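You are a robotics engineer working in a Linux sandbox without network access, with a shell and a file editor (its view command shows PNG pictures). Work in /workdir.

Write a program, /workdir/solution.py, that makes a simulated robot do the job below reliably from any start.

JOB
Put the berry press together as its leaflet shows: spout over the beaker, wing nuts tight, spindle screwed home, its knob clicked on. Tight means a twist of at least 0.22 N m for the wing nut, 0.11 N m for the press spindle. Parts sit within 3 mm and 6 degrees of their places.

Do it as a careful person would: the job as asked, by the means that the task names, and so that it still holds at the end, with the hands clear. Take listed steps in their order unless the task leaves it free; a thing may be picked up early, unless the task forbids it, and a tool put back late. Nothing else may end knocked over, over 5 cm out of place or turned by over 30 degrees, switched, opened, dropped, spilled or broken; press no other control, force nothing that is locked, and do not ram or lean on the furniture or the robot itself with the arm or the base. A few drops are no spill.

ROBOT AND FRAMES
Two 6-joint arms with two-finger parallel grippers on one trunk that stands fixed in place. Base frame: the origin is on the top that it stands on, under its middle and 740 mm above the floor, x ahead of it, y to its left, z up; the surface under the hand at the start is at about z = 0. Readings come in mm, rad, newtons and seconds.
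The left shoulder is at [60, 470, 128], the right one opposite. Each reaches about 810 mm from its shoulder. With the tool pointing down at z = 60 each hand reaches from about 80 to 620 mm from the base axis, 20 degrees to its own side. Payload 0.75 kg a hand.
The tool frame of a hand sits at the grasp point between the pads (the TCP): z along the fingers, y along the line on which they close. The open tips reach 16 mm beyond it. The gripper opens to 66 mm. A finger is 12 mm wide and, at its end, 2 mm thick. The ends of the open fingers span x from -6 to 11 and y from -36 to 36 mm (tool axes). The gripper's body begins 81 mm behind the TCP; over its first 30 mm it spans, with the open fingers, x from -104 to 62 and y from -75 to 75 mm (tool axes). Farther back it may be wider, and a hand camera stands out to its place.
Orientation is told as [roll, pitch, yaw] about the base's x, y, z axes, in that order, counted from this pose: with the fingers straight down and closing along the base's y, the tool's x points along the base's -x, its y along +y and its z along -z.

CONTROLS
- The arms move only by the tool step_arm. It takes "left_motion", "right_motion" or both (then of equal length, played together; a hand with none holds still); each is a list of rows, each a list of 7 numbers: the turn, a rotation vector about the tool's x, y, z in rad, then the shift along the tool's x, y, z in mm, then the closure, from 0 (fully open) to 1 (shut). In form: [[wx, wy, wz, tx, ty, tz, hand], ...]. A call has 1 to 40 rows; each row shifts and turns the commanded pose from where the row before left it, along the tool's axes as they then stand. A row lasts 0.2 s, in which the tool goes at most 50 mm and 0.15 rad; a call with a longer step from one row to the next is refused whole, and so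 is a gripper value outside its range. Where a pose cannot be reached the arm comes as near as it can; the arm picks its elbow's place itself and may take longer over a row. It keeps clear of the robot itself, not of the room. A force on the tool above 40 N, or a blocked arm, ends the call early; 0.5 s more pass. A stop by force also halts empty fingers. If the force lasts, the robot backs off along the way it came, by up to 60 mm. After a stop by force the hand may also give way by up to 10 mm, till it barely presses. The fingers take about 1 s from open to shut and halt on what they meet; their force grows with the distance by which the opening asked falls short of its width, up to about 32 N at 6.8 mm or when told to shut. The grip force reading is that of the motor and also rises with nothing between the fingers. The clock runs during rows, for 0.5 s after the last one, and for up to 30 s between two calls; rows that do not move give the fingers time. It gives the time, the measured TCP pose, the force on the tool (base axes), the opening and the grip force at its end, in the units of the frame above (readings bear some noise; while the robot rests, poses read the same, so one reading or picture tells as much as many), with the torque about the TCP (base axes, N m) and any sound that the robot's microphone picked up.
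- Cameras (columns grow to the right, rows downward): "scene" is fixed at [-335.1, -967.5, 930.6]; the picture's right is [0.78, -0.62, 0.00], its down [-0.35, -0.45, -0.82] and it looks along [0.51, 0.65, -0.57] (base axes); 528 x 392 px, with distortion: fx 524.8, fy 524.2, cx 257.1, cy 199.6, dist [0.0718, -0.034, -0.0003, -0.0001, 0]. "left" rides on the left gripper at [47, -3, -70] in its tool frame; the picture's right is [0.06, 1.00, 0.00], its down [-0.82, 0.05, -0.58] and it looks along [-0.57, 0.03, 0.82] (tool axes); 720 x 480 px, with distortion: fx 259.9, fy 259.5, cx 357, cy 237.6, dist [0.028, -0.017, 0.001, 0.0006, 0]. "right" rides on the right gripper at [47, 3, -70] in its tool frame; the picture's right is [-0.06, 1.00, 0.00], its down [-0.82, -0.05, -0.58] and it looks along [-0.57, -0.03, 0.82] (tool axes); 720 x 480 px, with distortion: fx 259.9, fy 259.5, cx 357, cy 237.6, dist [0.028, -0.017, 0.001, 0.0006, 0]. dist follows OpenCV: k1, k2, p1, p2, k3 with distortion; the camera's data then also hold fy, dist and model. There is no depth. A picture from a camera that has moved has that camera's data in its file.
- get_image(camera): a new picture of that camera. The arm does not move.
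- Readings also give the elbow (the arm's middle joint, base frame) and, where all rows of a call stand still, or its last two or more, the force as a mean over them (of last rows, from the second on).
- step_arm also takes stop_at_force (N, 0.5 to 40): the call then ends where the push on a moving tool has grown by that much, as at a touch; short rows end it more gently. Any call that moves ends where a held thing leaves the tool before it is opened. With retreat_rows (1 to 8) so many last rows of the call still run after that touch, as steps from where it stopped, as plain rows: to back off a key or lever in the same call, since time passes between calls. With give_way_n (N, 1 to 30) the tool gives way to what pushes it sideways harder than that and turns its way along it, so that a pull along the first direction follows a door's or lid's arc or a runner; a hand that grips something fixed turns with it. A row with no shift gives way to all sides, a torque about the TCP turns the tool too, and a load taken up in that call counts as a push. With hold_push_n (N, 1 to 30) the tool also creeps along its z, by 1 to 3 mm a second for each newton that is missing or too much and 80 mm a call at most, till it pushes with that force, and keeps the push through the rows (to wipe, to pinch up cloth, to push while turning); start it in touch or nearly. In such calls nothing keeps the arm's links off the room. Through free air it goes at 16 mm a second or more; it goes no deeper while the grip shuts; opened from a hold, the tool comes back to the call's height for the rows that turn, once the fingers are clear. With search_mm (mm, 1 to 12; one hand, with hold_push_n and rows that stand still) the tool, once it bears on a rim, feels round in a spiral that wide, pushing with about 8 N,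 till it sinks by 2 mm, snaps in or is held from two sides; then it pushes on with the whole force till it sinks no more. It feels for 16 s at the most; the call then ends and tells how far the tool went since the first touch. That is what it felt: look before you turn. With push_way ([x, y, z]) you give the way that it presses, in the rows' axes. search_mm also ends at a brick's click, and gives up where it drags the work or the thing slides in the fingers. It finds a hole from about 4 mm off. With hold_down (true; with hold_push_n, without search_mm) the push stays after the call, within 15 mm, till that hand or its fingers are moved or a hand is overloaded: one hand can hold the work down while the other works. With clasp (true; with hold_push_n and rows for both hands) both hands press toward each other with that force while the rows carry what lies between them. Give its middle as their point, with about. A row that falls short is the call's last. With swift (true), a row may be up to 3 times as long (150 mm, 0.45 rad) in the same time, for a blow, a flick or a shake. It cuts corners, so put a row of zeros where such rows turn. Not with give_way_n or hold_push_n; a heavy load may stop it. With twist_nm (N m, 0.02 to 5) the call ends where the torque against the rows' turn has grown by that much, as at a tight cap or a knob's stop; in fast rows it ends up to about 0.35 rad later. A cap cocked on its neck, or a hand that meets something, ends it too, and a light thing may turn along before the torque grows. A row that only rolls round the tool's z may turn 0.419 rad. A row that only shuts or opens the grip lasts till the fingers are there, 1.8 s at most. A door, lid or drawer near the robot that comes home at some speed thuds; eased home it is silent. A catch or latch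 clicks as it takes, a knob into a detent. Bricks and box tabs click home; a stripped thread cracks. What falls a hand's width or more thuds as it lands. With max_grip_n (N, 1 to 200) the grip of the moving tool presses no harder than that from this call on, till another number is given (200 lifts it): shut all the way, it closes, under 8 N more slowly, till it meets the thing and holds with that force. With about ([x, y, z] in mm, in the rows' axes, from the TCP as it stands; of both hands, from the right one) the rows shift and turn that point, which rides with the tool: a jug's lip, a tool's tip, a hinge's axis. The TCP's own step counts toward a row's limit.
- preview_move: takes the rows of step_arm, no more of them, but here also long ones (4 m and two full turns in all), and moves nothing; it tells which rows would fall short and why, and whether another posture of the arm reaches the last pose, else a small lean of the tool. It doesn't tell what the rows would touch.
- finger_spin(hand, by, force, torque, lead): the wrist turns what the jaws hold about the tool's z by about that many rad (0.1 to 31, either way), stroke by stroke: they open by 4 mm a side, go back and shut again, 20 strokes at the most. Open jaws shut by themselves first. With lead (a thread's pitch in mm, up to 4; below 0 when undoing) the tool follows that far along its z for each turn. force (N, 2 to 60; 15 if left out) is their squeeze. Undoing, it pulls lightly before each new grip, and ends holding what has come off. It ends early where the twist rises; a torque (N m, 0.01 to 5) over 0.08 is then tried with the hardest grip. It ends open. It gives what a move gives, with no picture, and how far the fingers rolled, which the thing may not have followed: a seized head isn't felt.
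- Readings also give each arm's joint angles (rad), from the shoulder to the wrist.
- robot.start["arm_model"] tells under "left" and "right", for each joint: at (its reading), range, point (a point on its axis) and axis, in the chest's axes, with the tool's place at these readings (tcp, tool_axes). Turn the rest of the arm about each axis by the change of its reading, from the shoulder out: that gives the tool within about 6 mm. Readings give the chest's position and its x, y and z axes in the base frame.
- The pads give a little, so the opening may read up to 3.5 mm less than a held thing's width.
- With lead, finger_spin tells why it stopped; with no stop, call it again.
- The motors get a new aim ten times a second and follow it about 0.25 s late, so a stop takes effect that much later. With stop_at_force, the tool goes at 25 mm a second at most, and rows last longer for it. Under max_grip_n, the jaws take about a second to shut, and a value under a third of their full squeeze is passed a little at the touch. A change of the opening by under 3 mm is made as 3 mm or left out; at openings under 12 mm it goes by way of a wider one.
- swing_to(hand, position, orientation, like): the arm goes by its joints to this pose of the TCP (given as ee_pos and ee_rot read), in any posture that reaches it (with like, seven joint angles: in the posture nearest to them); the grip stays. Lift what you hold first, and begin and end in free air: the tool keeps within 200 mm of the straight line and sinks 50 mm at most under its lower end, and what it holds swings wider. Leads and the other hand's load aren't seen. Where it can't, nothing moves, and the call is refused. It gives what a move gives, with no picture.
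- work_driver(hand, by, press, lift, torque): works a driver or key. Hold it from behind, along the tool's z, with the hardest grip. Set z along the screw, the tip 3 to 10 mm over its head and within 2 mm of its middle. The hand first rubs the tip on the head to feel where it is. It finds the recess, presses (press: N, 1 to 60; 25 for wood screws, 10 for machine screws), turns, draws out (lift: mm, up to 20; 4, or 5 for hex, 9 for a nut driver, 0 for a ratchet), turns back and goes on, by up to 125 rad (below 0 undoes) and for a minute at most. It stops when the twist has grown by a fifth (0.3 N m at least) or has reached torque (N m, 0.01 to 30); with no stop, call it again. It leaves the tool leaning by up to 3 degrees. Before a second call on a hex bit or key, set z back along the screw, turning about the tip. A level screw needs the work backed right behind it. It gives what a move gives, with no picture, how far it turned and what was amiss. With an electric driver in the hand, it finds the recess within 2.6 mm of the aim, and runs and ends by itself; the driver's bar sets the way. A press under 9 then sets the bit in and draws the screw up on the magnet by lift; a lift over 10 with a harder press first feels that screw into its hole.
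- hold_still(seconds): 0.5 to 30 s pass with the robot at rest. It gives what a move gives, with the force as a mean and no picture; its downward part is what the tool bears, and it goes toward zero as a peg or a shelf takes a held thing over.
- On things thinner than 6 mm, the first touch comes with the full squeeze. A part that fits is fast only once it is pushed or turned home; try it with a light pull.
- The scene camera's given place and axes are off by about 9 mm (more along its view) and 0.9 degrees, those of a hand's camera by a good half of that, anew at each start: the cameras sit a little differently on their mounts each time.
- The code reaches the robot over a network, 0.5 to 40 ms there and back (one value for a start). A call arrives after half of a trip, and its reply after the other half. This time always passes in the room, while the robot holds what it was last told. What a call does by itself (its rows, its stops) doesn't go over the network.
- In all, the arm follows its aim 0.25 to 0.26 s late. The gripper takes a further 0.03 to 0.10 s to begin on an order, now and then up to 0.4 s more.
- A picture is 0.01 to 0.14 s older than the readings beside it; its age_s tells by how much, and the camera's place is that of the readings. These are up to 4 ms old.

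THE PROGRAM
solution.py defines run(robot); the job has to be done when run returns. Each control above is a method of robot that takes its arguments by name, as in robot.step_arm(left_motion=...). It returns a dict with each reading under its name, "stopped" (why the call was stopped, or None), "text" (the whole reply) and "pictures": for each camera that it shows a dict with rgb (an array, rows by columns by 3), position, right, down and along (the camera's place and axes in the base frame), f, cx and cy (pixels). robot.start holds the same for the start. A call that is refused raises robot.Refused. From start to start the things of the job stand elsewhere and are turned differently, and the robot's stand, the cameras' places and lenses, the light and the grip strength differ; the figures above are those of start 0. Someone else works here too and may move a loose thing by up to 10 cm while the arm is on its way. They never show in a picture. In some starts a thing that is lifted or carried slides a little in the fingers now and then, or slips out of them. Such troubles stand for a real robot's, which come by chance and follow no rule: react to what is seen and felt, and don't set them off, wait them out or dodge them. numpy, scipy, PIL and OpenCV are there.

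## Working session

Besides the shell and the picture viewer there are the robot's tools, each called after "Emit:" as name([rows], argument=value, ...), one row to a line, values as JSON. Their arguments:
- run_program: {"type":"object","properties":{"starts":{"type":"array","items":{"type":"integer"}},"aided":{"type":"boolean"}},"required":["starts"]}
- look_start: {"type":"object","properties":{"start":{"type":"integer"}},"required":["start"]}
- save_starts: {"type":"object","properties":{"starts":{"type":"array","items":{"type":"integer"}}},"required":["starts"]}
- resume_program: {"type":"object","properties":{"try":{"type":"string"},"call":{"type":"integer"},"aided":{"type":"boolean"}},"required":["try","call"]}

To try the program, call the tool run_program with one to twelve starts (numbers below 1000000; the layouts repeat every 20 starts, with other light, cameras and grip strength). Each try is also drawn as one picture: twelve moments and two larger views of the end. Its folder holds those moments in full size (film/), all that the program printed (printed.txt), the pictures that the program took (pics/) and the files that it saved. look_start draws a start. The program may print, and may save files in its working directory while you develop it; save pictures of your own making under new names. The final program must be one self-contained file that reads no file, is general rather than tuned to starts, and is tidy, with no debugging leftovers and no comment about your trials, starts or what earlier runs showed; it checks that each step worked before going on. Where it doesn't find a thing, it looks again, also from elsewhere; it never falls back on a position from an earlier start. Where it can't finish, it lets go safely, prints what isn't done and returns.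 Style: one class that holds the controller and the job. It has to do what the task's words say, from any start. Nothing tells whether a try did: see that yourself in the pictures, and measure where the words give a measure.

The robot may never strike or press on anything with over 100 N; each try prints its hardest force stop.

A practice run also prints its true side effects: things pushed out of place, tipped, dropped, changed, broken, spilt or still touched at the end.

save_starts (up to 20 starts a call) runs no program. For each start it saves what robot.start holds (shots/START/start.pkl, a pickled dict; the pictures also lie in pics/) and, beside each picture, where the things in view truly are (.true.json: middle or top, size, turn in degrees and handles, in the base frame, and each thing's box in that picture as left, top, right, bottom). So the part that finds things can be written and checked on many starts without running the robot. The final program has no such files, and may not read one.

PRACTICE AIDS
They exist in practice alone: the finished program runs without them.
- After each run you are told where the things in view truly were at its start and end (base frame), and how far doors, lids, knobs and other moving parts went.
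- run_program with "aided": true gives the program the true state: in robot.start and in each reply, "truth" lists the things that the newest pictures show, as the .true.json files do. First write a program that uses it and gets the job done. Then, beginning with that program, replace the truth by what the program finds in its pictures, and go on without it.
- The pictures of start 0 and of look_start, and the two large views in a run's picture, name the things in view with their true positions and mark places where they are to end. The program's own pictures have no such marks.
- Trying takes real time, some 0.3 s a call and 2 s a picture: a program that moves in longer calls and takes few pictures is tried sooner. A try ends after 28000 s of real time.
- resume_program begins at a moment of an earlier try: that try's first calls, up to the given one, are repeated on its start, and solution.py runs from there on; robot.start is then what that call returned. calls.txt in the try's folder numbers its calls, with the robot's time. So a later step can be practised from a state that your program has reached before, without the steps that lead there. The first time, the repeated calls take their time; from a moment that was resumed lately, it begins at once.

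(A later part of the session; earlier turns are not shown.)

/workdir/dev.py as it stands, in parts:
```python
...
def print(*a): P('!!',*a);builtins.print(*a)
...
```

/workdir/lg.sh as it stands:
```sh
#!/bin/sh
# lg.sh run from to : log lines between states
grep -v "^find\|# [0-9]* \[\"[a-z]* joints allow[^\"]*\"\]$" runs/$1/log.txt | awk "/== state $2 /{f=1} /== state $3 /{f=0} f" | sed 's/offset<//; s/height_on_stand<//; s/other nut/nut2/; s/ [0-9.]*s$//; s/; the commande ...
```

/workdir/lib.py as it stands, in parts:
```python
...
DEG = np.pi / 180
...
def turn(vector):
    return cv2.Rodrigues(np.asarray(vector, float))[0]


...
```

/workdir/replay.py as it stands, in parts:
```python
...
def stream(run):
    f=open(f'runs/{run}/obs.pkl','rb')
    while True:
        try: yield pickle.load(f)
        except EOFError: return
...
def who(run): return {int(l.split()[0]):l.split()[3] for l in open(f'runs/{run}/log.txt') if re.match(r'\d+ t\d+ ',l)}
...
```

```bash
cd /workdir && cat > t63.py <<'E'
from replay import *
runs=[r.split('/')[1] for r in sorted(glob.glob('runs/02[6-9]*/obs.pkl')) if os.path.getsize(r)]
first=True
for run in runs:
    W=who(run);last={};H=[]
    for rec in stream(run):
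        T={t['name']:t for t in rec[6] or []};last.update(T)
        if first and 'pressing plate' in T and rec[3]=='bar': print(T['pressing plate']);first=False
        if 'press stand' in last and 'pressing plate' in T and T['pressing plate']['centre'][2]>120:
            st=last['press stand'];R=turn(st['turn']*DEG*Z) if 'turn' in st else turn(st['yaw']*DEG*Z);ax=np.array(st['centre'])+R@[0,30,0]
            d=(np.array(T['pressing plate']['centre'])-ax);s=f"({d[0]:.0f},{d[1]:.0f},{d[2]-21:.0f})t{T['pressing plate']['tilt']}"
            if not H or H[-1][1]!=s: H.append((f"{rec[0]}{W.get(rec[0],'')[:2]}-{rec[3][:2]}",s))
    b=np.array(last['stave basket']['centre'])-ax
    print(run[-2:],f'basket({b[0]:.0f},{b[1]:.0f})',' '.join(a+b for a,b in H[1:]))
E
python3 t63.py
```

```text
{'name': 'pressing plate', 'centre': [234.0, -35.0, 128.0], 'size': [75.0, 75.0, 62.0], 'yaw': 124.0, 'tilt': 1, 'foot_top_z': [96.0, 160.0]}
22 basket(0,0) 287tr-pl(-2,-1,51)t2 289tr-pl(-1,-1,39)t3 291tr-pl(0,0,0)t1 319tr-pl(-3,-4,60)t2 321tr-pl(-1,0,51)t2 323tr-pl(-1,0,41)t3 325tr-pl(0,1,0)t2 328si-pl(0,1,0)t1
28 basket(1,0) 162tr-pl(0,0,51)t1 164tr-pl(1,-1,39)t1 166tr-pl(2,0,0)t0 249he-ot(3,0,0)t0 261he-ot(2,0,0)t0 574he-sp(2,1,0)t0 623tr-kn(2,0,0)t0
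29 basket(1,1) 205tr-pl(-0,-0,51)t1 207tr-pl(-0,-0,41)t1 209tr-pl(1,-0,0)t1 212si-pl(1,-0,0)t0 273se-ot(1,1,0)t0 303tr-ot(1,-0,0)t0 309tr-ot(1,1,0)t0 316si-ot(1,-0,0)t0 435he-nu(-0,-0,0)t0 521he-sp(1,-0,0)t0 530he-sp(1,1,0)t0 551he-sp(1,-0,0)t0
30 basket(0,1) 208tr-pl(-2,-1,49)t1 210tr-pl(-1,-2,51)t1 212tr-pl(1,-1,49)t2 214tr-pl(0,0,50)t2 216tr-pl(-1,0,39)t1 218tr-pl(1,1,0)t1 221si-pl(1,1,0)t0 344he-ot(-2,2,0)t0 519tr-sp(-1,2,0)t0
31 basket(2,-0) 182tr-pl(0,-0,46)t1 184tr-pl(0,-0,47)t1 186tr-pl(-1,-0,48)t1 188tr-pl(0,-0,38)t1 190tr-pl(1,-0,28)t1 192tr-pl(3,-1,0)t0 494he-sp(3,-0,0)t0 555si-kn(3,-1,0)t0
40 basket(0,0) 212tr-pl(-2,-1,50)t1 214tr-pl(0,-1,51)t2 216tr-pl(-1,0,41)t2 218tr-pl(-1,1,32)t2 220tr-pl(0,2,0)t0 470tr-sp(1,2,0)t0 487he-sp(0,2,0)t0 496he-sp(1,2,0)t0 551tr-kn(0,2,0)t0
42 basket(0,0) 157tr-pl(-3,-1,51)t3 159tr-pl(-2,-2,51)t3 161tr-pl(-2,-1,43)t3 163tr-pl(-2,-2,31)t3 165tr-pl(-1,0,0)t2 168si-pl(-1,0,0)t1 197tr-ba(-1,1,0)t1 273he-nu(-2,0,0)t1 293he-nu(-2,1,0)t1 303he-nu(-2,0,0)t1 362he-ot(-2,1,0)t1 376he-ot(-1,1,0)t1 482he-sp(-1,0,0)t1
47 basket(0,1) 198tr-pl(-1,1,51)t1 200tr-pl(-1,-0,49)t1 202tr-pl(0,-1,44)t1 204tr-pl(0,1,38)t1 206tr-pl(1,2,29)t1 208tr-pl(0,1,0)t2 210tr-pl(1,3,0)t1 213si-pl(1,2,0)t0 314he-nu(0,2,0)t0
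34 basket(0,-0) 164tr-pl(-2,-0,50)t1 166tr-pl(-1,-0,50)t1 168tr-pl(0,1,40)t1 170tr-pl(1,-1,28)t1 172tr-pl(0,2,0)t1 175si-pl(1,2,0)t0
35 basket(0,-1) 168tr-pl(1,0,49)t1 170tr-pl(0,1,49)t1 172tr-pl(-1,0,39)t1 174tr-pl(-1,-1,23)t0 176tr-pl(1,-2,0)t1 179si-pl(2,-2,0)t0 201tr-ba(1,-2,0)t0 262he-ot(2,-2,0)t0
36 basket(-1,1) 161tr-pl(0,-0,48)t1 163tr-pl(0,-0,38)t1 165tr-pl(0,1,27)t1 167tr-pl(0,1,1)t1 170si-pl(1,1,0)t0 377he-nu(1,2,0)t0
37 basket(0,2) 187tr-pl(2,-0,51)t1 189tr-pl(1,-0,51)t1 191tr-pl(-1,1,38)t1 193tr-pl(-1,1,30)t1 195tr-pl(1,3,0)t0
38 basket(0,1) 281tr-pl(0,1,52)t2 283tr-pl(0,-0,48)t1 285tr-pl(0,-0,37)t0 287tr-pl(1,1,30)t0 289tr-pl(0,-0,0)t1 292si-pl(1,1,0)t0
39 basket(0,1) 192tr-pl(0,0,52)t1 194tr-pl(0,0,49)t1 196tr-pl(0,0,39)t1 198tr-pl(0,0,27)t1 200tr-pl(1,1,0)t2 203si-pl(2,1,0)t0 411he-nu(2,0,0)t0 457si-sp(2,1,0)t0 471he-sp(2,0,0)t0 513he-sp(2,1,0)t0
```

```bash
cd /workdir && for s in 028_start35 027_start31 028_start39 028_start37; do sh lg.sh $s 4 5 150 | tail -5; done; python3 - <<'E'
import cv2,numpy as np,re
ims=[]
for run in ('028_start35','027_start31'):
    L=[l.split() for l in open(f'runs/{run}/log.txt') if re.match(r'\d+ t\d+ . (track<offset|track|sits) plate',l)]
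    ims+=[cv2.imread(f'runs/{run}/o{int(l[0]):04d}.jpg') for l in (L[-3],L[-1])]
cv2.imwrite('v/a.png',np.vstack([np.hstack(ims[:2]),np.hstack(ims[2:])]))
E
```

```text
172 t363 r track plate sc 0.53/271 w22.8 off [0.6 -1.4 39.9] tilt 0.4 yaw 154 | st 0.62/88 err [0.9 -0.7 1.4] tilt 1 slid 0.9mm 3.8deg
174 t366 r track plate sc 0.47/194 w22.8 off [0.9 -0.5 23.9] tilt 0.9 yaw 151 | st 0.60/92 err [-0.5 0.7 1.4] tilt 0 slid 0.8mm 1.1deg
176 t369 r track plate sc 0.46/157 w22.8 off [3.1 0.7 1.7] tilt 0.6 yaw 151 | st 0.60/104 err [1.2 -0.6 2.2] tilt 1 slid 1.6mm 1.9deg
179 t375 r sits plate sc 0.57/153 w33.6 off [3.4 0.3 1.5] tilt 1.0 yaw 151 | st 0.49/238 err [1.8 -2. 2.1] tilt 0
180 t375 r sits plate sc 0.46/150 w33.6 off [1.7 1.6 0.5] tilt 0.0 yaw 152 | st 0.51/240 err [-0.3 -0.4 1.1] tilt 0
188 t416 l track plate sc 0.58/265 w22.7 off [0. 0. 39.1] tilt 1.5 yaw 103 | st 0.61/318 err [-0.2 -0.6 1.5] tilt 1 slid 1.1mm 1.7deg
190 t418 l track plate sc 0.51/223 w22.7 off [0.2 0.3 28.8] tilt 0.2 yaw 100 | st 0.58/332 err [0. -0.7 1.2] tilt 1 slid 1.0mm 5.0deg
192 t422 l track plate sc 0.45/178 w22.7 off [0.4 1.8 1.1] tilt 0.9 yaw 103 | st 0.63/275 err [-0.6 -0.7 1.5] tilt 0 slid 1.2mm 2.4deg
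195 t428 l sits plate sc 0.56/155 w33.6 off [0.2 0.7 2.1] tilt 0.7 yaw 103 | st 0.59/345 err [-1. -2.7 2.4] tilt 0
196 t428 l sits plate sc 0.50/152 w33.6 off [0.2 1.4 1.1] tilt 0.1 yaw 102 | st 0.58/348 err [-0.9 -1.6 1.4] tilt 0
196 t449 r track plate sc 0.61/255 w22.7 off [0.6 -0.5 39.5] tilt 0.5 yaw 115 | st 0.58/207 err [0.9 -0.2 1. ] tilt 1 slid 1.5mm 4.8deg
198 t451 r track plate sc 0.57/235 w22.7 off [0.6 0.4 27.6] tilt 0.4 yaw 116 | st 0.61/204 err [0.9 0.3 1. ] tilt 1 slid 1.4mm 3.6deg
200 t455 r track plate sc 0.47/189 w22.7 off [-0.8 1.5 0.1] tilt 0.1 yaw 115 | st 0.62/191 err [0.6 0.4 0.6] tilt 2 slid 0.9mm 4.9deg
203 t461 r sits plate sc 0.49/183 w33.7 off [-0.6 1.5 0.5] tilt 0.9 yaw 121 | st 0.60/207 err [0.4 -0.3 1. ] tilt 0
204 t461 r sits plate sc 0.48/187 w33.7 off [-1.1 1.7 0.3] tilt 0.0 yaw 121 | st 0.61/205 err [0.4 -0.3 0.8] tilt 0
191 t443 r track plate sc 0.51/285 w22.5 off [-0.5 -1.7 38.9] tilt 0.5 yaw 135 | st 0.63/102 err [-0.2 -0.3 1.3] tilt 1 slid 0.9mm 2.0deg
193 t445 r track plate sc 0.54/248 w22.5 off [-0.1 -1.7 31.3] tilt 0.4 yaw 135 | st 0.65/104 err [0.3 -0.4 1.8] tilt 1 slid 1.3mm 2.2deg
195 t448 r track plate sc 0.38/185 w22.5 off [-1.6 0.1 0.5] tilt 1.5 yaw 134 | st 0.63/104 err [0.2 -0.3 0.9] tilt 0 slid 1.2mm 4.2deg
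198 t455 r sits plate sc 0.43/168 w33.6 off [-1.8 0.4 0.4] tilt 1.3 yaw 139 | st 0.54/202 err [-0. -0.4 0.9] tilt 0
199 t455 r sits plate sc 0.47/166 w33.6 off [-1.5 0.2 0.5] tilt 0.0 yaw 141 | st 0.54/203 err [0.9 -0.8 0.9] tilt 0
```

View /workdir/v/a.png

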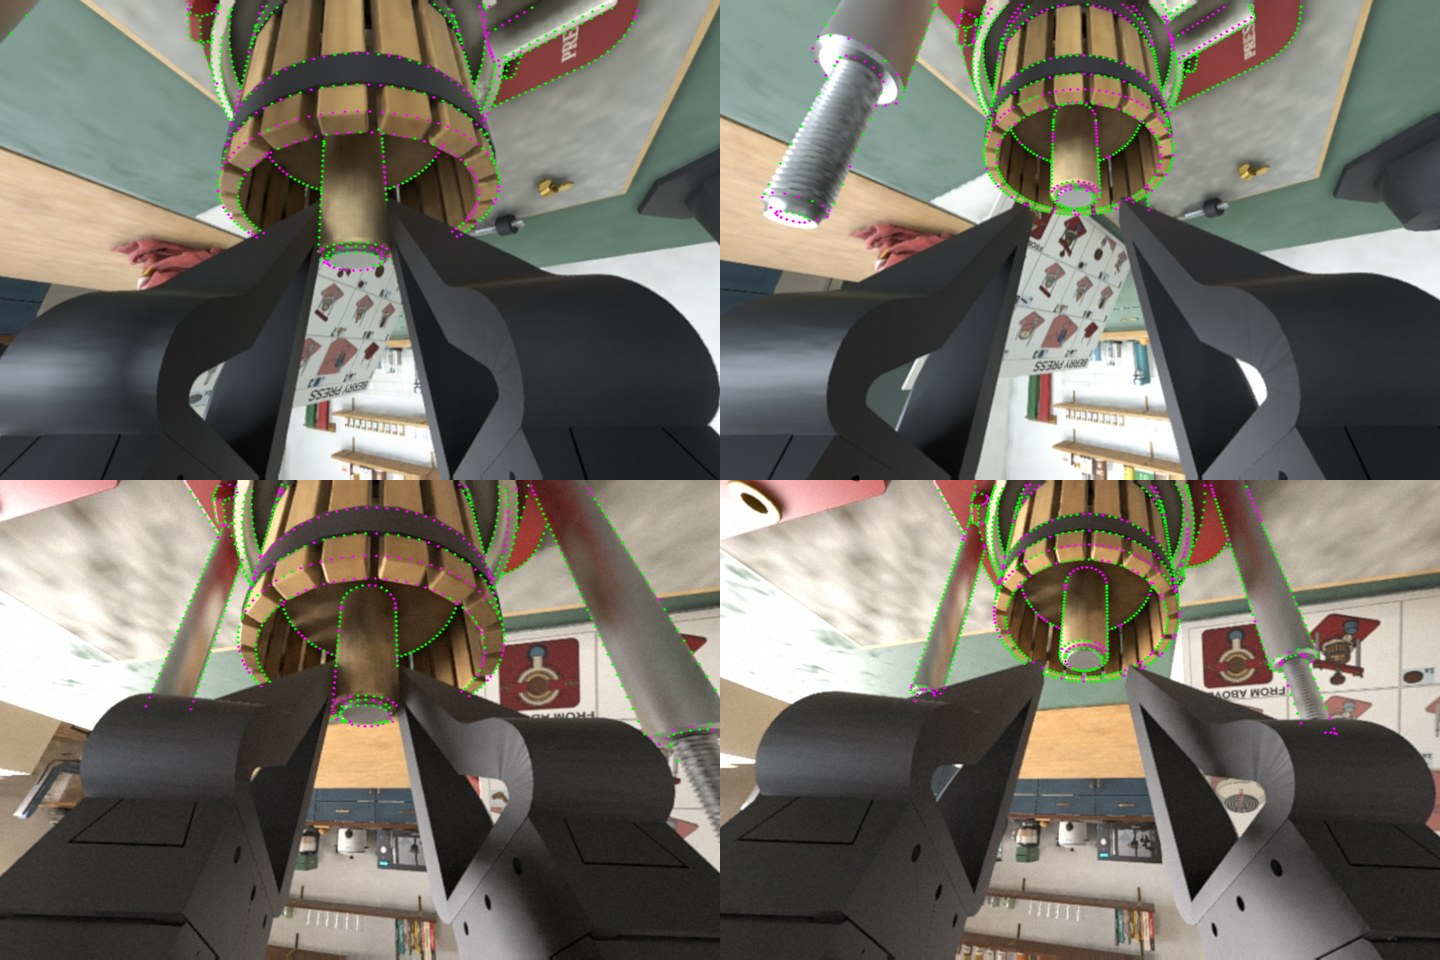

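```bash
cd /workdir && ls && wc -l src/*.py lib.py && cat src/j_job.py
```

```text
__pycache__
base0.py
boot.pkl
boot.py
cal
cams4.pkl
cams46.pkl
dev.py
dev0.py
devh.py
e1.py
e10.py
e2.py
e3.py
e4.py
e5.py
e6.py
e7.py
e8.py
e9.py
ed0.py
ed1.py
exp1.py
exp10.py
exp11.py
exp12.py
exp2.py
exp3.py
exp4.py
exp5.py
exp6.py
exp7.py
exp8.py
exp9.py
fitgeo.py
fric.py
fric2.py
fric3.py
geo.pkl
jaws.pkl
kin0.py
lay.py
lg.sh
lib.py
lib_find.py
lib_old.py
meas.py
mkdev.sh
mklib.sh
mont.py
pics
refit.py
replay.py
runs
servo.pkl
sfm.pkl
sfm.py
shapes_fit.py
sheet.py
shots
solution.py
src
src_022
src_024
src_025
src_026
src_027
start0
t1.py
t10.py
t11.py
t12.py
t13.py
t14.py
t15.py
t16.py
t17.py
t18.py
t19.py
t2.py
t20.py
t21.py
t22.py
t23.py
t24.py
t25.py
t26.py
t27.py
t28.py
t29.py
t3.py
t30.py
t31.py
t32.py
t33.py
t34.py
t35.py
t36.py
t37.py
t38.py
t39.py
t4.py
t40.py
t41.py
t42.py
t43.py
t44.py
t45.py
t46.py
t47.py
t48.py
t49.py
t5.py
t50.py
t51.py
t52.py
t53.py
t54.py
t55.py
t56.py
t57.py
t58.py
t59.py
t6.py
t60.py
t61.py
t62.py
t63.py
t7.py
t8.py
t9.py
truth.py
v
    91 src/a_geom.py
   166 src/b_solids.py
   166 src/c_shapes.py
    77 src/d_arm.py
   209 src/e_vision.py
   167 src/f_control.py
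   285 src/g_plan.py
   132 src/h_see.py
   226 src/i_find.py
   388 src/j_job.py
  1907 lib.py
  3814 total

    # ------------------------------------------------------------ taking and placing parts

    def seat_pose(self, seat):
        return pose(apply(self.things[seat.on].pose, seat.at), self.things["stand"].pose[:3, :3])

    def draw_back(self, arm, by=BACK_OFF):
        """Moves the hand away from its work: the empty hand along its own axis, unless another way is freer."""
        room, hand, T = self.room([arm.held]), self.hand_points(self.width(arm), arm.held), self.tool(arm)
        back, inward, moves = -T[:3, 2], unit((arm.shoulder - T[:3, 3]) * [1, 1, 0]), []
        ways = [Z, unit(Z + 0.5 * inward)] if arm.held else [back, unit(back + 0.4 * inward), unit(back + Z), Z]
        for rank, (share, way) in enumerate(product((1, 0.5), ways)):
            stations = [joints_for(arm.shoulder, shifted(T, s * share * by * way)) for s in (0.2, 0.45, 0.7, 1)]
            if min(spare for _, spare in stations) > 0:
                free = self.clearance(room, arm, [q for q, _ in stations], hand)
                moves.append((min(free, MARGIN) - 0.7 * rank, share * by * way))
        if moves:
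            self.slide(arm, shifted(T, max(moves, key=lambda move: move[0])[1]), 8, free=False)

    def let_go(self, arm, opening):
        self.set_opening(arm, min(opening, OPEN))
        if arm.held:
            arm.held.pose, arm.held = self.tool(arm) @ arm.held.in_hand, None
        self.draw_back(arm)

    def take(self, thing, plan):
        """Picks a part up and measures how it lies in the hand."""
        arm, opening = plan.arm, min(plan.width + 2 * PICK_PLAY, OPEN)

        def grip_pose(back):
            T = self.above_support(thing.pose @ plan.grip, opening, thing.shape, thing.pose)
            return shifted(T, -back * T[:3, 2])

        self.set_opening(arm, opening)
        self.go(arm, grip_pose(BACK_OFF))
        thing.lost = True
        thing.tried.append(self.goal(arm))
        for back, spread in ((12, doubt(2.5, 4, 4)), (0, doubt(1, 1))):
            expected = thing.pose
            self.observe(arm, thing, spread, least=SURE_FIT)
            if thing.score < POOR_FIT or exceeds(expected, thing.pose, 12, 14):
                raise Trouble(f"the {thing.kind} is not where it was")
            self.slide(arm, grip_pose(back), 8 if back else 4)
        if self.settle(arm, 1.5, tries=2) > 4:
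            raise Trouble(f"the hand does not get to the {thing.kind}")
        self.set_opening(arm, 0, KINDS[thing.kind].force)
        if self.width(arm) < EMPTY or abs(self.width(arm) - plan.width) > 4 and not plan.rough:
            self.let_go(arm, opening)
            raise Trouble(f"the fingers missed the {thing.kind}")
        T = self.tool(arm)
        thing.in_hand, thing.base, thing.lost = inv(T) @ thing.pose, None, plan.rough
        thing.source = plan.end if plan.rough else thing.pose
        thing.in_hand[1, 3] -= apply(thing.in_hand @ plan.grip, TIPS)[1]
        arm.held, arm.plan, arm.grip, arm.usual_score, arm.misses = thing, plan, self.width(arm), thing.score, 0
        self.slide(arm, shifted(T, PICK_LIFT * Z), 8, free=False)
        if not plan.rough:
            self.track(arm)

    def track(self, arm, at_press=False):
        """Measures anew how the held part lies in the hand."""
        thing, held = arm.held, abs(self.width(arm) - arm.grip) < 4
        if held:
            self.observe(arm, thing, doubt(1.5, 1), at_press, 0.72 * arm.usual_score)
        if not held or thing.score < 0.6 * arm.usual_score:
            thing.lost, thing.in_hand = True, inv(arm.plan.grip)
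            raise Trouble(f"the {thing.kind} has slipped in the fingers")
        arm.usual_score = max(min(arm.usual_score, thing.score), GOOD_FIT)

    def set_down(self, arm, at):
        """Puts the held part down on the table. If it is not known how it lies in the hand, it is let go just above."""
        thing, at = arm.held, self.landing(arm, at)
        self.go(arm, shifted(at, PICK_LIFT * Z) @ inv(thing.in_hand))
        for height in (10, 3 * thing.lost):
            if not thing.lost:
                self.track(arm)
            self.slide(arm, shifted(self.above_support(at @ inv(thing.in_hand), arm.grip, thing.shape, at), height * Z), 5)
        self.let_go(arm, arm.plan.width + 2 * PICK_PLAY)
        if not thing.lost:
            self.observe(arm, thing, doubt(3, 3))
        thing.lost, thing.tried = thing.lost or thing.score < GOOD_FIT, []

    def set_back(self, arm):
        if arm.held:
            self.set_down(arm, arm.held.source)

    def put(self, arm, seat):
        """Lowers the held part onto its seat, watching both, and lets it go."""
        thing, plan, room = arm.held, arm.plan, self.room([arm.held])
        rot = (inv(self.seat_pose(seat)) @ plan.end)[:3, :3]

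        def over_seat(height, aside=(0, 0), yaw=0):
            return self.seat_pose(seat) @ pose([*aside, height], turn(yaw * Z) @ rot) @ inv(thing.in_hand)

        def offset():
            self.track(arm, at_press=True)
            q, spare = joints_for(arm.shoulder, over_seat(0))
            if spare < 4 or self.clearance(room, arm, [q], self.hand_points(arm.grip)) < -1:
                arm.misses += 2
                raise Trouble(f"the {thing.kind} has turned too far in the fingers")
            return inv(self.seat_pose(seat)) @ thing.pose

        def aims(aside):
            for _ in range(5):
                self.slide(arm, over_seat(seat.contact + 4, aside), 6)
                miss = np.linalg.norm(offset()[:2, 3] - aside)
                if miss < seat.play:
                    break
            return miss < 2 * seat.play

        def is_below(height):
            off = offset()
            return off[2, 3] + 0.8 * thing.shape.high[0] * max(angle(off[:3, 2], Z) - 1.5 * DEG, 0) < height

        def sinks(height, aside, lag):
            """Presses the part down lightly, and wipes it round there if something holds it up."""
            self.slide(arm, over_seat(height, aside), 3, free=False)
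            if is_below(height + lag):
                return True
            wipe = [over_seat(height, aside + 2.5 * np.sin(a / 3) * np.array([np.cos(a), np.sin(a)]), 2.5 * DEG * np.sin(5 * a / 3))
                    for a in np.linspace(0, 3 * np.pi, 25)]
            self.follow(arm, [joints_for(arm.shoulder, T)[0] for T in wipe])
            return is_below(height + lag)

        self.go(arm, over_seat(seat.lift), room)
        offset()
        stages = [(seat.contact - 7, 3.5)] + [(seat.contact - 16, 5)] * (seat.contact > 25)
        for aside in np.array([(0, 0), (0, 0), (1.2, 0), (-0.6, 1), (-0.6, -1)]) * (-1) ** arm.misses:
            if aims(aside) and all(sinks(height, aside, lag) for height, lag in stages):
                self.slide(arm, over_seat(-1.5), 4, free=False)
                if is_below(2) or sinks(-5, np.zeros(2), 8.8):
                    return self.let_go(arm, plan.width + 2 * PLACE_PLAY)
            for height in (apply(inv(self.seat_pose(seat)), thing.pose[:3, 3])[2], seat.contact + 10):
                self.slide(arm, over_seat(height), 6, free=False)
            offset()
        arm.misses += 1
        raise Trouble(f"the {thing.kind} does not go onto its seat")

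    def sits(self, arm, thing, seat):
        """Whether a picture shows a part upright in its place."""
        self.observe(arm, thing, doubt(2, 2), at_press=True)
        off = inv(self.seat_pose(seat)) @ thing.pose
        if thing.score < POOR_FIT or abs(off[2, 3]) > 4.2 or angle(off[:3, 2], Z) > 6 * DEG:
            return False
        thing.pose = self.seat_pose(seat) @ pose(off[:3, 3] * [1, 1, 0], turn(upright(off[:3, 2], Z)) @ off[:3, :3])
        self.observe(arm, thing, doubt(0.05, 1, 2, 0.3), at_press=True)
        return np.linalg.norm(apply(inv(self.seat_pose(seat)), thing.pose[:3, 3])[:2]) < seat.within

    def confirm_seat(self, arm, thing, seat):
        """Checks that a part that was let go sits in its place, if need be also from above. From then on
        it belongs to the stand."""
        placed = thing.pose
        if not self.sits(arm, thing, seat):
            thing.pose, above = placed, apply(self.seat_pose(seat), (thing.shape.high[2] + 30) * Z)
            above[2] = max(above[2], self.things["stand"].pose[2, 3] + SHOULDER)
            arm, rot = self.reach_down(above, 0)
            self.set_opening(arm, OPEN)
            self.go(arm, pose(above, rot))
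            if not self.sits(arm, thing, seat):
                thing.lost = thing.score < FAIR_FIT
                raise Trouble(f"the {thing.kind} does not sit in its place")
        thing.base, thing.seat, self.clicked = self.things["stand"], seat, False

    def fetch(self, seat):
        """Picks up the loose part that is easiest to bring to a seat. Returns the arm that holds it."""
        loose = [thing for thing in self.things.values() if thing.kind == seat.kind and not thing.base]
        for thing in loose:
            if thing.pose is None or thing.lost:
                self.locate(thing)
        plans = [(plan, thing) for thing in loose if (plan := self.plan_for(thing, seat))]
        if not plans:
            loose[0].lost, loose[0].tried = True, []
            raise Trouble(f"no grip takes the {seat.kind} to its seat")
        plan, thing = min(plans, key=lambda item: item[0].cost)
        self.take(thing, plan)
        return plan.arm

    def mount(self, seat):
        """Brings a part of the right kind onto a seat."""
        for _ in range(6):
            arm = next((arm for arm in self.arms if arm.held), None) or self.fetch(seat)
            if not arm.plan.halfway:
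                break
            self.set_down(arm, arm.plan.end)
        else:
            raise Trouble(f"no grip takes the {seat.kind} to its seat")
        thing = arm.held
        self.put(arm, seat)
        self.confirm_seat(arm, thing, seat)
        return thing

    # ------------------------------------------------------------ screwing and pressing

    def reach_down(self, point, behind):
        """The nearer arm, and its most upright tool orientation with the TCP a distance behind a point."""
        arm = min(self.arms, key=lambda arm: np.linalg.norm(arm.shoulder - point))
        out = unit((point - arm.shoulder) * [1, 1, 0])
        for lean in np.arange(0, 31) * DEG:
            y, z = np.cross(Z, out), np.sin(lean) * out - np.cos(lean) * Z
            rot = np.c_[np.cross(y, z), y, z]
            if joints_for(arm.shoulder, pose(point - (behind + 28) * z, rot))[1] > 12:
                return arm, rot
        raise Trouble("the press is out of reach")

    def wrench(self, arm, torque):
        """Rolls on in small steps until the twist at rest has reached a torque, and eases off. Returns whether it has."""
        for to in np.arange(arm.goal[5], min(arm.goal[5] + 45 * DEG, JOINT_HIGH[5]), 4 * DEG)[1:]:
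            self.roll(arm, to, rest=2)
            reached = self.twist(arm) > torque
            if reached or gap(self.tool(arm), self.goal(arm))[0] > 6:
                self.roll(arm, self.joints(arm)[5])
                return reached
        return False

    def height_on_stand(self, arm, part):
        """Measures how far a part has been screwed down and, if it is a nut, how it is turned."""
        for yaw in (15, 50) if part.kind == "nut" else [0.1]:
            self.observe(arm, part, doubt(0.2, 0.25, yaw, 1.5), at_press=True)
            if part.score > GOOD_FIT:
                break
        if part.score < POOR_FIT / 2:
            part.base, part.lost = None, True
            raise Trouble(f"the {part.kind} has come off")
        return apply(inv(self.things["stand"].pose), part.pose[:3, 3])[2]

    def tighten_nut(self, nut):
        """Drives the wings round with the half-open fingers as with a fork, half a turn at a stroke."""
        arm, rot = self.reach_down(apply(nut.pose, WINGS * Z), 11)

        def fork(back=0):
            x, y, _ = nut.pose[:3, 1] @ rot
            behind_wings = wrap(np.arctan2(-x, y) + 0.45 + 0.9, np.pi) - 0.9
            return pose(apply(nut.pose, WINGS * Z) - (11 + back) * rot[:, 2], rot @ turn(behind_wings * Z))

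        self.set_opening(arm, 54)
        self.go(arm, fork(28))
        self.height_on_stand(arm, nut)
        for _ in range(9):
            self.hold_at(arm, fork())
            for _ in range(4):
                snug = self.roll(arm, 2.35, 0.25, opening=24, max_grip_n=15, twist_nm=0.1) or self.twist(arm) > 0.2
                tight = snug and gap(self.tool(arm), fork())[0] < 7 and self.wrench(arm, NUT_TWIST)
                y = self.tool(arm)[:3, 1]
                nut.pose = pose(nut.pose[:3, 3], turn((np.arctan2(y[1], y[0]) - 33 * DEG) * Z))
                self.roll_back(arm, fork(), 54)
                if snug:
                    break
            if self.height_on_stand(arm, nut) < NUT_HOME + 3 and tight:
                return self.draw_back(arm, 28)
        raise Trouble("the wing nut does not tighten")

    def screw_spindle(self, spindle):
        """Turns the spindle by its collar, a third of a turn at a stroke, until it is home and tight."""
        arm, rot = self.reach_down(apply(spindle.pose, COLLAR * Z), 8)

        def grip(roll, back=0):
            return pose(apply(spindle.pose, (COLLAR - 1) * Z) - (8 + back) * rot[:, 2], rot @ turn(roll * Z))

        def screws_down():
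            for _ in range(3):
                snug = self.roll(arm, 1.1, 0.2, opening=0, max_grip_n=10, twist_nm=0.12) or self.twist(arm) > 0.18
                if self.width(arm) < 24:
                    raise Trouble("the fingers missed the spindle")
                self.roll_back(arm, grip(-0.4 if snug else -1.1), 44)
                if snug:
                    return True
            return False

        self.set_opening(arm, 44)
        self.go(arm, grip(-1.1, 28))
        self.height_on_stand(arm, spindle)
        snug = tight = False
        for _ in range(14):
            self.hold_at(arm, grip(-0.4 if snug else -1.1))
            if snug:
                self.set_opening(arm, 0, 20)
                snug = tight = self.wrench(arm, SPINDLE_TWIST)
                self.set_opening(arm, 44)
            else:
                snug, tight = screws_down(), False
            if self.height_on_stand(arm, spindle) < SPINDLE_HOME + 3.5 and tight:
                return self.draw_back(arm, 28)
        raise Trouble("the spindle does not screw home")

    def click_knob(self, knob):
        """Presses on the knob with the shut fingers, harder and harder, until it clicks."""
        arm, rot = self.reach_down(apply(knob.pose, KNOB_TOP * Z), 16)

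        def above(height):
            return pose(apply(knob.pose, (KNOB_TOP + height) * Z), rot) @ pose(-TIPS)

        self.set_opening(arm, OPEN)
        self.go(arm, above(20))
        self.height_on_stand(arm, knob)
        self.set_opening(arm, 0, 20)
        self.slide(arm, above(5), 4)
        self.settle(arm, 1.5)
        for push in (14, 22, 30):
            self.play(arm, [], rest=14, hold_push_n=push, push_way=(-Z @ rot).tolist())
            if self.clicked:
                break
        self.sync(arm)
        self.slide(arm, above(22), 6, free=False)
        if not self.clicked:
            raise Trouble("the knob did not click")

    # ------------------------------------------------------------ the job

    def back_out(self, arm):
        """Moves a hand that is near something to where it has more room."""
        hand = self.hand_points(self.width(arm), arm.held)
        if self.clearance(self.room([arm.held]), arm, [self.joints(arm)], hand) < 2 * ROUTE_MARGIN:
            self.draw_back(arm)

    def recover(self):
        """Clears the hands after a mishap and looks for what has been lost."""
        for arm in self.arms:
            if arm.held and self.width(arm) < EMPTY:
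                thing, arm.held = arm.held, None
                below = (self.tool(arm) @ thing.in_hand)[:3, 3] * [1, 1, 0]
                thing.lost = np.linalg.norm((below - arm.plan.end[:3, 3])[:2]) > 25
                thing.pose = resting(thing.shape, thing.source[:3, :3], below + BOARD_TOP * Z) if thing.lost else arm.plan.end
            self.back_out(arm)
            if arm.held and (arm.held.lost or arm.misses > 1):
                self.set_back(arm)
        for thing in self.things.values():
            if thing.lost:
                self.locate(thing)

    def persist(self, step, subject):
        """Does a step, trying again after mishaps."""
        for attempt in range(ATTEMPTS):
            try:
                if attempt:
                    self.recover()
                return step(subject)
            except Trouble as trouble:
                print(f"The {subject.kind} needs another try: {trouble}")
        raise Trouble(f"the {subject.kind} could not be fitted")

    def clear_away(self, thing):
        """Moves a part that lies so close to the stand that it could not be taken in its turn."""
        arm = next((arm for arm in self.arms if arm.held), None)
        plan = None if arm else self.plan_early(thing)
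        if not arm and not plan and thing.tried:
            thing.tried = []
            plan = self.plan_early(thing)
        if plan:
            self.take(thing, plan)
            arm = plan.arm
        if arm:
            self.set_down(arm, arm.plan.end)

    def assemble(self, seat):
        """Does one step of the leaflet."""
        part = next((thing for thing in self.things.values() if thing.base and thing.seat is seat), None)
        part = part or self.mount(seat)
        fasten = dict(nut=self.tighten_nut, spindle=self.screw_spindle, knob=self.click_knob).get(seat.kind)
        if fasten:
            fasten(part)

    def run(self):
        steps = list(SEATS)
        try:
            self.take_stock()
            for thing in self.things.values():
                if thing.lost:
                    self.persist(self.locate, thing)
            for thing in self.things.values():
                if thing.kind in KINDS and gap(thing.pose, self.things["stand"].pose)[0] < 220:
                    self.persist(self.clear_away, thing)
            while steps:
                self.persist(self.assemble, steps[0])
                steps.pop(0)
        except Trouble as trouble:
            print(f"Stopped, as {trouble}. Not done:", ", ".join(seat.kind for seat in steps))
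        self.withdraw()

    def withdraw(self):
        """Leaves the hands empty and clear of everything."""
        for arm, action in product(self.arms, (self.back_out, self.set_back, self.park)):
            try:
                action(arm)
            except Trouble as trouble:
                print(f"The {arm.name} arm could not withdraw as planned: {trouble}")


def run(robot):
    PressJob(robot).run()
```

```bash
cd /workdir && cat src/c_shapes.py && cat t63.py && cat mkdev.sh mklib.sh lg.sh
```

```text
# ---------------------------------------------------------------- the things and the hand
# A part's frame has its origin under its axis, z up. The stand's origin lies under the axis of
# the press, its posts stand along x and the beaker's ring lies toward -y.

STANDING = turn(np.pi / 2 * X)
POST, RING, SHOULDER, STUD_TOP = 85.0, -96.0, 165.0, 199.0


def stand_shape():
    post = [(0, 11), (7.5, 11), (7.5, SHOULDER), (3.9, SHOULDER), (3.9, STUD_TOP - 2), (1.9, STUD_TOP), (0, STUD_TOP)]
    lug = [(59.7, 62.2), (66.8, 62.2), (66.8, 74), (63.1, 74), (59.7, 68.6)]
    return shape(prism(rounded(-104.2, 104.2, -130, 69.6, 20), 0, 11, step=4),
                 lathe([(23.3, 11), (28, 11), (28, 18), (23.3, 18)], pose(RING * Y)),
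                 lathe([(0, 11), (32.7, 11), (21.8, 19), (21.8, 57.2), (67, 57.2), (67, 62.2), (0, 62.2)], step=4),
                 *[lathe(post, pose(x * X), 4) for x in (-POST, POST)],
                 *[prism(lug, -4.7, 4.7, pose(rot=turn((90 + a) * DEG * Z) @ STANDING))
                   for a in (0, 60, -60, 120, -120, 159, -159)], cell=2)


def board_shape():
    corners = np.array([(1, 1), (-1, 1), (-1, -1), (1, -1)])
    inlay = np.c_[corners * (144.6, 344.6), np.full(4, 9)]
    return shape(prism(corners * (150, 350), 0, 9, step=8),
                 *[stroke(a, b, step=8) for a, b in zip(inlay, np.roll(inlay, 1, 0))], cell=4)


def leaflet_shape():
    face = [(-96.5, -210, 0), (-96.5, 210, 0), (56, 210, 265), (56, -210, 265)]
    return shape(hull(face + [(96.5, -210, 0), (96.5, 210, 0)]),
                 *[stroke(a, b, (-0.87, 0, 0.5), step=8) for a, b in zip(face, np.roll(face, 1, 0))], cell=8)


def pan_shape():
    spout = [(-12.2, 0), (12.2, 0), (12.2, 21), (9.9, 21), (9.9, 4), (-9.9, 4), (-9.9, 21), (-12.2, 21)]
    return shape(lathe([(0, 0), (58, 0), (58, 21), (55, 21), (55, 4), (0, 4)]),
                 lathe([(0, 4), (3.9, 4), (3.9, 18.5), (1.9, 20.5), (0, 20.5)]),
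                 prism(spout, 54, 88, pose(rot=STANDING)), cut=box(-9.8, 9.8, -70, -40, 4.1, 30))


def nut_shape():
    wing = [(7, 2.2), (13, 4.2), (20.2, 12.9), (18, 21.7), (12.3, 20.8), (7.1, 11.8)]
    return shape(lathe([(4.3, 0), (8.25, 0), (8.25, 11), (4.3, 11)], step=1.5),
                 *[prism(wing, -1.7, 1.7, pose(rot=turn(a * Z) @ STANDING), 1.5) for a in (0, np.pi)], cell=0.5)


def make_shapes():
    return dict(
        board=board_shape(), leaflet=leaflet_shape(), stand=stand_shape(), pan=pan_shape(), nut=nut_shape(),
        block=shape(prism([(27.4, 27.4), (-27.4, 27.4), (-27.4, -27.4), (27.4, -27.4)], 0, 30), ring(6.6, 30),
                    cut=lathe([(0, 4), (6.6, 4), (6.6, 40), (0, 40)])),
        beaker=shape(lathe([(0, 0), (22, 0), (25, 41.4), (22, 41.4), (19.1, 4), (0, 4)])),
        disc=shape(lathe([(4.4, 0), (37.5, 0), (37.5, 7.3), (11, 7.3), (11, 24), (4.4, 24)]),
                   *[ring(r, 7.3) for r in (16, 19, 23, 26, 30, 33)]),
        basket=shape(lathe([(40, 0), (45.4, 0), (45.4, 70), (40, 70)]),
                     *[ring(45.5, z, face=(1, 0)) for z in (7.4, 18, 51.8, 62.2)]),
        plate=shape(lathe([(0, 0), (37.3, 0), (37.3, 10.5), (11.8, 10.5), (11.8, 60), (9, 60), (9, 62), (0, 62)])),
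        bar=shape(prism(rounded(-103, 103, -14.9, 14.9, 10.5), 0, 18),
                  lathe([(0, 18), (12.9, 18), (12.9, 22), (0, 22)]), ring(6.6, 22),
                  *[ring(5.1, 18, pose(x * X)) for x in (-POST, POST)]),
        spindle=shape(lathe([(0, 0), (3.7, 0), (4.7, 1), (4.7, 19), (5.7, 21.3), (5.7, 58.5), (14.7, 58.5),
                             (14.7, 75.3), (5, 75.3), (5, 88.2), (3.6, 90), (0, 90)], step=2), cell=0.7),
        knob=shape(lathe([(0, 0), (24.7, 0), (28.2, 4.5), (28.2, 15), (26.2, 20), (0, 23)])),
        finger=shape(hull([(x, y, z) for z, xs, thick in ((16.5, (-2, 8), 2.5), (-35, (-16, 19), 21),
                                                          (-58, (-24, 22), 30), (-76, (-24, 22), 30))
                           for x in xs for y in (0, thick)]), box(0, 25, 4, 34, -66, -46), cell=2),
        palm=shape(box(-42, 18, -76, 76, -108, -75), box(-104, 62, -24, 24, -125, -81),
                   box(-40, 40, -40, 40, -200, -100), cell=5),
        robot=shape(box(-50, 50, -50, 50, 0, 700),
                    *[box(-140, front, y - half, y + half, 0, top) for y in (-470, 470)
                      for front, half, top in ((170, 80, 90), (135, 102, 70), (110, 60, 180))], cell=12))


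def jaw_edges(opening):
    """Samples along those edges of both fingers that the hand's camera always sees against the background."""
    lines = np.array([((7.04, -0.29, 15.47), (-0.93, -0.48, 15.05)), ((-2.07, -0.12, 12.81), (-10.42, 2.16, -11.09)),
                      ((8.9, 2.46, 13.77), (14.07, 13.48, -11.68))]) + opening / 2 * Y
    s = np.vstack([edge_samples(*line * [1, side, 1], Z, Z, True, 1.5) for line in lines for side in (1, -1)])
    return Record(local=s[:, :3], tangents=s[:, 3:6], weight=np.ones(len(s)))


ROUND, HALF = np.arange(24) * 15 * DEG, (0, np.pi)
LEANS = np.union1d(range(-150, 151, 10), range(-45, 46, 5)) * DEG


def grips(at, across, width, depth, yaws=(0,), cost=0.0, loose=0.0, down=-Z, leans=LEANS):
    """Ways to hold a part: the pads close along a direction on a point, their tips a depth beyond it.
    A loose grip is good for carrying, and costs that much more for seating the part."""
    return [Record(at=turn(a * Z) @ at, across=turn(a * Z) @ across, down=down, width=width, depth=depth,
                   cost=cost, loose=loose, leans=leans) for a in yaws]


def handling(force, ways, pick_yaws=ROUND, yaws=ROUND, rests=(0,), front=np.zeros(3)):
    """A part's grip force and grips, the turns about its axis that leave it alike and that its seat allows,
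    the tilts in degrees at which it lies still, and the side of it that the camera should keep in view."""
    return Record(force=force, grips=ways, pick_yaws=pick_yaws, yaws=yaws, rests=rests, front=front)


KINDS = dict(
    beaker=handling(10, grips(36 * Z, X, 50, 12)),
    pan=handling(30, grips(14 * Z, X, 7.8, 7, ROUND[:12]), [0], [0], front=-Y),
    disc=handling(25, grips(18 * Z, X, 22, 7)),
    basket=handling(30, grips((42.7, 0, 58), X, 5.4, 11)),
    plate=handling(25, grips(50 * Z, X, 23.6, 11)),
    bar=handling(30, grips(11.5 * Z, Y, 29.6, 8), HALF, HALF),
    nut=handling(25, grips(6 * Z, Y, 16.4, 4) + grips(14 * Z, X, 40, 5, loose=4)
                 + grips(5.5 * Z, Z, 11, -1, cost=0.5, loose=np.inf, down=Y), HALF, rests=(0, 90)),
    spindle=handling(30, grips(66.8 * Z, X, 29, 8) + grips(47 * Z, X, 11.2, 5, cost=0.6)
                     + grips(66.9 * Z, Z, 16.8, -7.2, cost=0.5, loose=np.inf, down=Y, leans=[0]), rests=(80,)),
    knob=handling(30, grips(11.5 * Z, X, 56, 8)))


def lying(turns, tips=(0,), circle=360):
    """Orientations: tipped about the own x axis by some degrees, then turned in steps about the vertical."""
    return [turn(a * circle / turns * DEG * Z) @ turn(tip * DEG * X) for tip in tips for a in range(turns)]


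def looks(colour, turns, tilts=(12, 22)):
    """A colour as logarithms of red over green and green over blue, likely orientations, and tilts on the board's edge."""
    return Record(colour=colour, turns=turns, tilts=tilts)


FACING_US = [turn(a * DEG * Z) for a in range(-24, 25, 3)]
LOOKS = dict(
    board=looks(None, FACING_US, ()), leaflet=looks(None, FACING_US, ()), stand=looks((0.8, 0.09), lying(60), ()),
    bar=looks((0.8, 0.09), lying(40, circle=180), ()), basket=looks((0.22, 0.34), lying(1)),
    beaker=looks((-0.21, -0.1), lying(1)), block=looks((0.17, 0.35), lying(8, circle=90)),
    disc=looks((0.02, 0.06), lying(1)), pan=looks((0.06, 0.17), lying(36), (9,)), plate=looks((0.14, 0.26), lying(1)),
    knob=looks((0.28, 0.22), lying(1)),
    nut=looks((0.19, 0.58), lying(24, (70, 90, 115, 135)) + lying(12, (0, 180), 180), (25,)),
    spindle=looks((0.01, 0.04), lying(40, (72, 81, 90, 99)), ()))
BOARD_HUE = (0.05, 0.11)
BOARD_TOP, BASE_TOP = 9.0, 20.0
SURE_FIT, GOOD_FIT, FAIR_FIT, WEAK_FIT, POOR_FIT = 0.47, 0.42, 0.34, 0.3, 0.22     # shares of edges that are found

MARGIN, ROUTE_MARGIN = 3.0, 14.0       # least clearance at the work and on the way
SUNK = 5.5                             # how much lower the table is taken to be in planning
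PICK_PLAY, PLACE_PLAY = 8.0, 5.0       # gap between each open finger and the part
PICK_LIFT, BACK_OFF = 40.0, 45.0
REGRIP_COST, ROUGH_COST = 1.2, 15.0    # on the scale of the tool's squared lean
SKEWS = np.arange(-36, 37, 12) * DEG   # how far a pinch may be turned from a proper grip
SLIDE = (2.5 * DEG, 7 * DEG, 5 * DEG, 3, 1.2, 3)        # how a held part may turn and shift, in tool axes
POSTURE_DOUBT, READING_DOUBT = 0.3 * DEG, 0.08 * DEG    # joint errors in a new posture and after a look

# Postures of the right arm from which its camera sees the table; the left arm mirrors them.
SURVEY = DEG * np.array([(6, -20, 3, 9, 114, 8), (8, -5, -15, 6, 104, -1), (0, -57, 30, 37, 89, -47),
                         (43, -4, -10, 19, 102, 44), (37, 8, -27, 9, 96, 36), (52, 9, -29, 7, 95, -31),
                         (39, 14, -37, 1, 115, -101), (38, -9, -4, -2, 101, -42), (52, 1, -24, -14, 115, 91)])


def seat(kind, on, at, contact, lift, play=1.0, within=4.0):
    """A part's place on another, the height above it of the first contact and of the approach, the aim's
    play, and how far aside the part may then seem to sit; that is less where the seat does not centre it."""
    return Record(kind=kind, on=on, at=np.array(at, float), contact=contact, lift=lift, play=play, within=within)


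SEATS = [seat("beaker", "stand", (0, RING, 11), 7, 22, 0.7), seat("pan", "stand", (0, 0, 62.2), 12, 27),
         seat("disc", "pan", (0, 0, 4), 17, 32, within=2.4), seat("basket", "stand", (0, 0, 66.2), 8, 38, within=2.4),
         seat("plate", "stand", (0, 0, 90), 46, 61, within=2.4), seat("bar", "stand", (0, 0, SHOULDER), 34, 49),
         seat("nut", "stand", (-POST, 0, 190), 9, 24), seat("nut", "stand", (POST, 0, 190), 9, 24),
         seat("spindle", "bar", (0, 0, 3), 19, 34), seat("knob", "spindle", (0, 0, 76), 14, 29, 0.7)]
NUT_HOME, SPINDLE_HOME = 183.0, 155.5  # heights on the stand
WINGS, COLLAR, KNOB_TOP = 13.0, 66.8, 23.0     # heights on the nut, the spindle and the knob
NUT_TWIST, SPINDLE_TWIST = 0.42, 0.24  # N m to be read at the wrist, whose own friction takes up to 0.12
ATTEMPTS = 10
from replay import *
runs=[r.split('/')[1] for r in sorted(glob.glob('runs/02[6-9]*/obs.pkl')) if os.path.getsize(r)]
first=True
for run in runs:
    W=who(run);last={};H=[]
    for rec in stream(run):
        T={t['name']:t for t in rec[6] or []};last.update(T)
        if first and 'pressing plate' in T and rec[3]=='bar': print(T['pressing plate']);first=False
        if 'press stand' in last and 'pressing plate' in T and T['pressing plate']['centre'][2]>120:
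            st=last['press stand'];R=turn(st['turn']*DEG*Z) if 'turn' in st else turn(st['yaw']*DEG*Z);ax=np.array(st['centre'])+R@[0,30,0]
            d=(np.array(T['pressing plate']['centre'])-ax);s=f"({d[0]:.0f},{d[1]:.0f},{d[2]-21:.0f})t{T['pressing plate']['tilt']}"
            if not H or H[-1][1]!=s: H.append((f"{rec[0]}{W.get(rec[0],'')[:2]}-{rec[3][:2]}",s))
    b=np.array(last['stave basket']['centre'])-ax
    print(run[-2:],f'basket({b[0]:.0f},{b[1]:.0f})',' '.join(a+b for a,b in H[1:]))
#!/bin/sh
# usage: mkdev.sh [run first last]
sh /workdir/mklib.sh; cd /workdir; cat lib.py dev.py > solution.py
if [ -n "$1" ]; then echo "RESUME=('$1',$2,$3)" >> solution.py; else echo "RESUME=None" >> solution.py; fi
python3 -m py_compile solution.py
cat src/[a-z]_*.py > lib.py
#!/bin/sh
# lg.sh run from to : log lines between states
grep -v "^find\|# [0-9]* \[\"[a-z]* joints allow[^\"]*\"\]$" runs/$1/log.txt | awk "/== state $2 /{f=1} /== state $3 /{f=0} f" | sed 's/offset<//; s/height_on_stand<//; s/other nut/nut2/; s/ [0-9.]*s$//; s/; the commanded pose is now the measured one//; s/  */ /g; s/\[ /[/g' | cut -c1-${4:-170}
```

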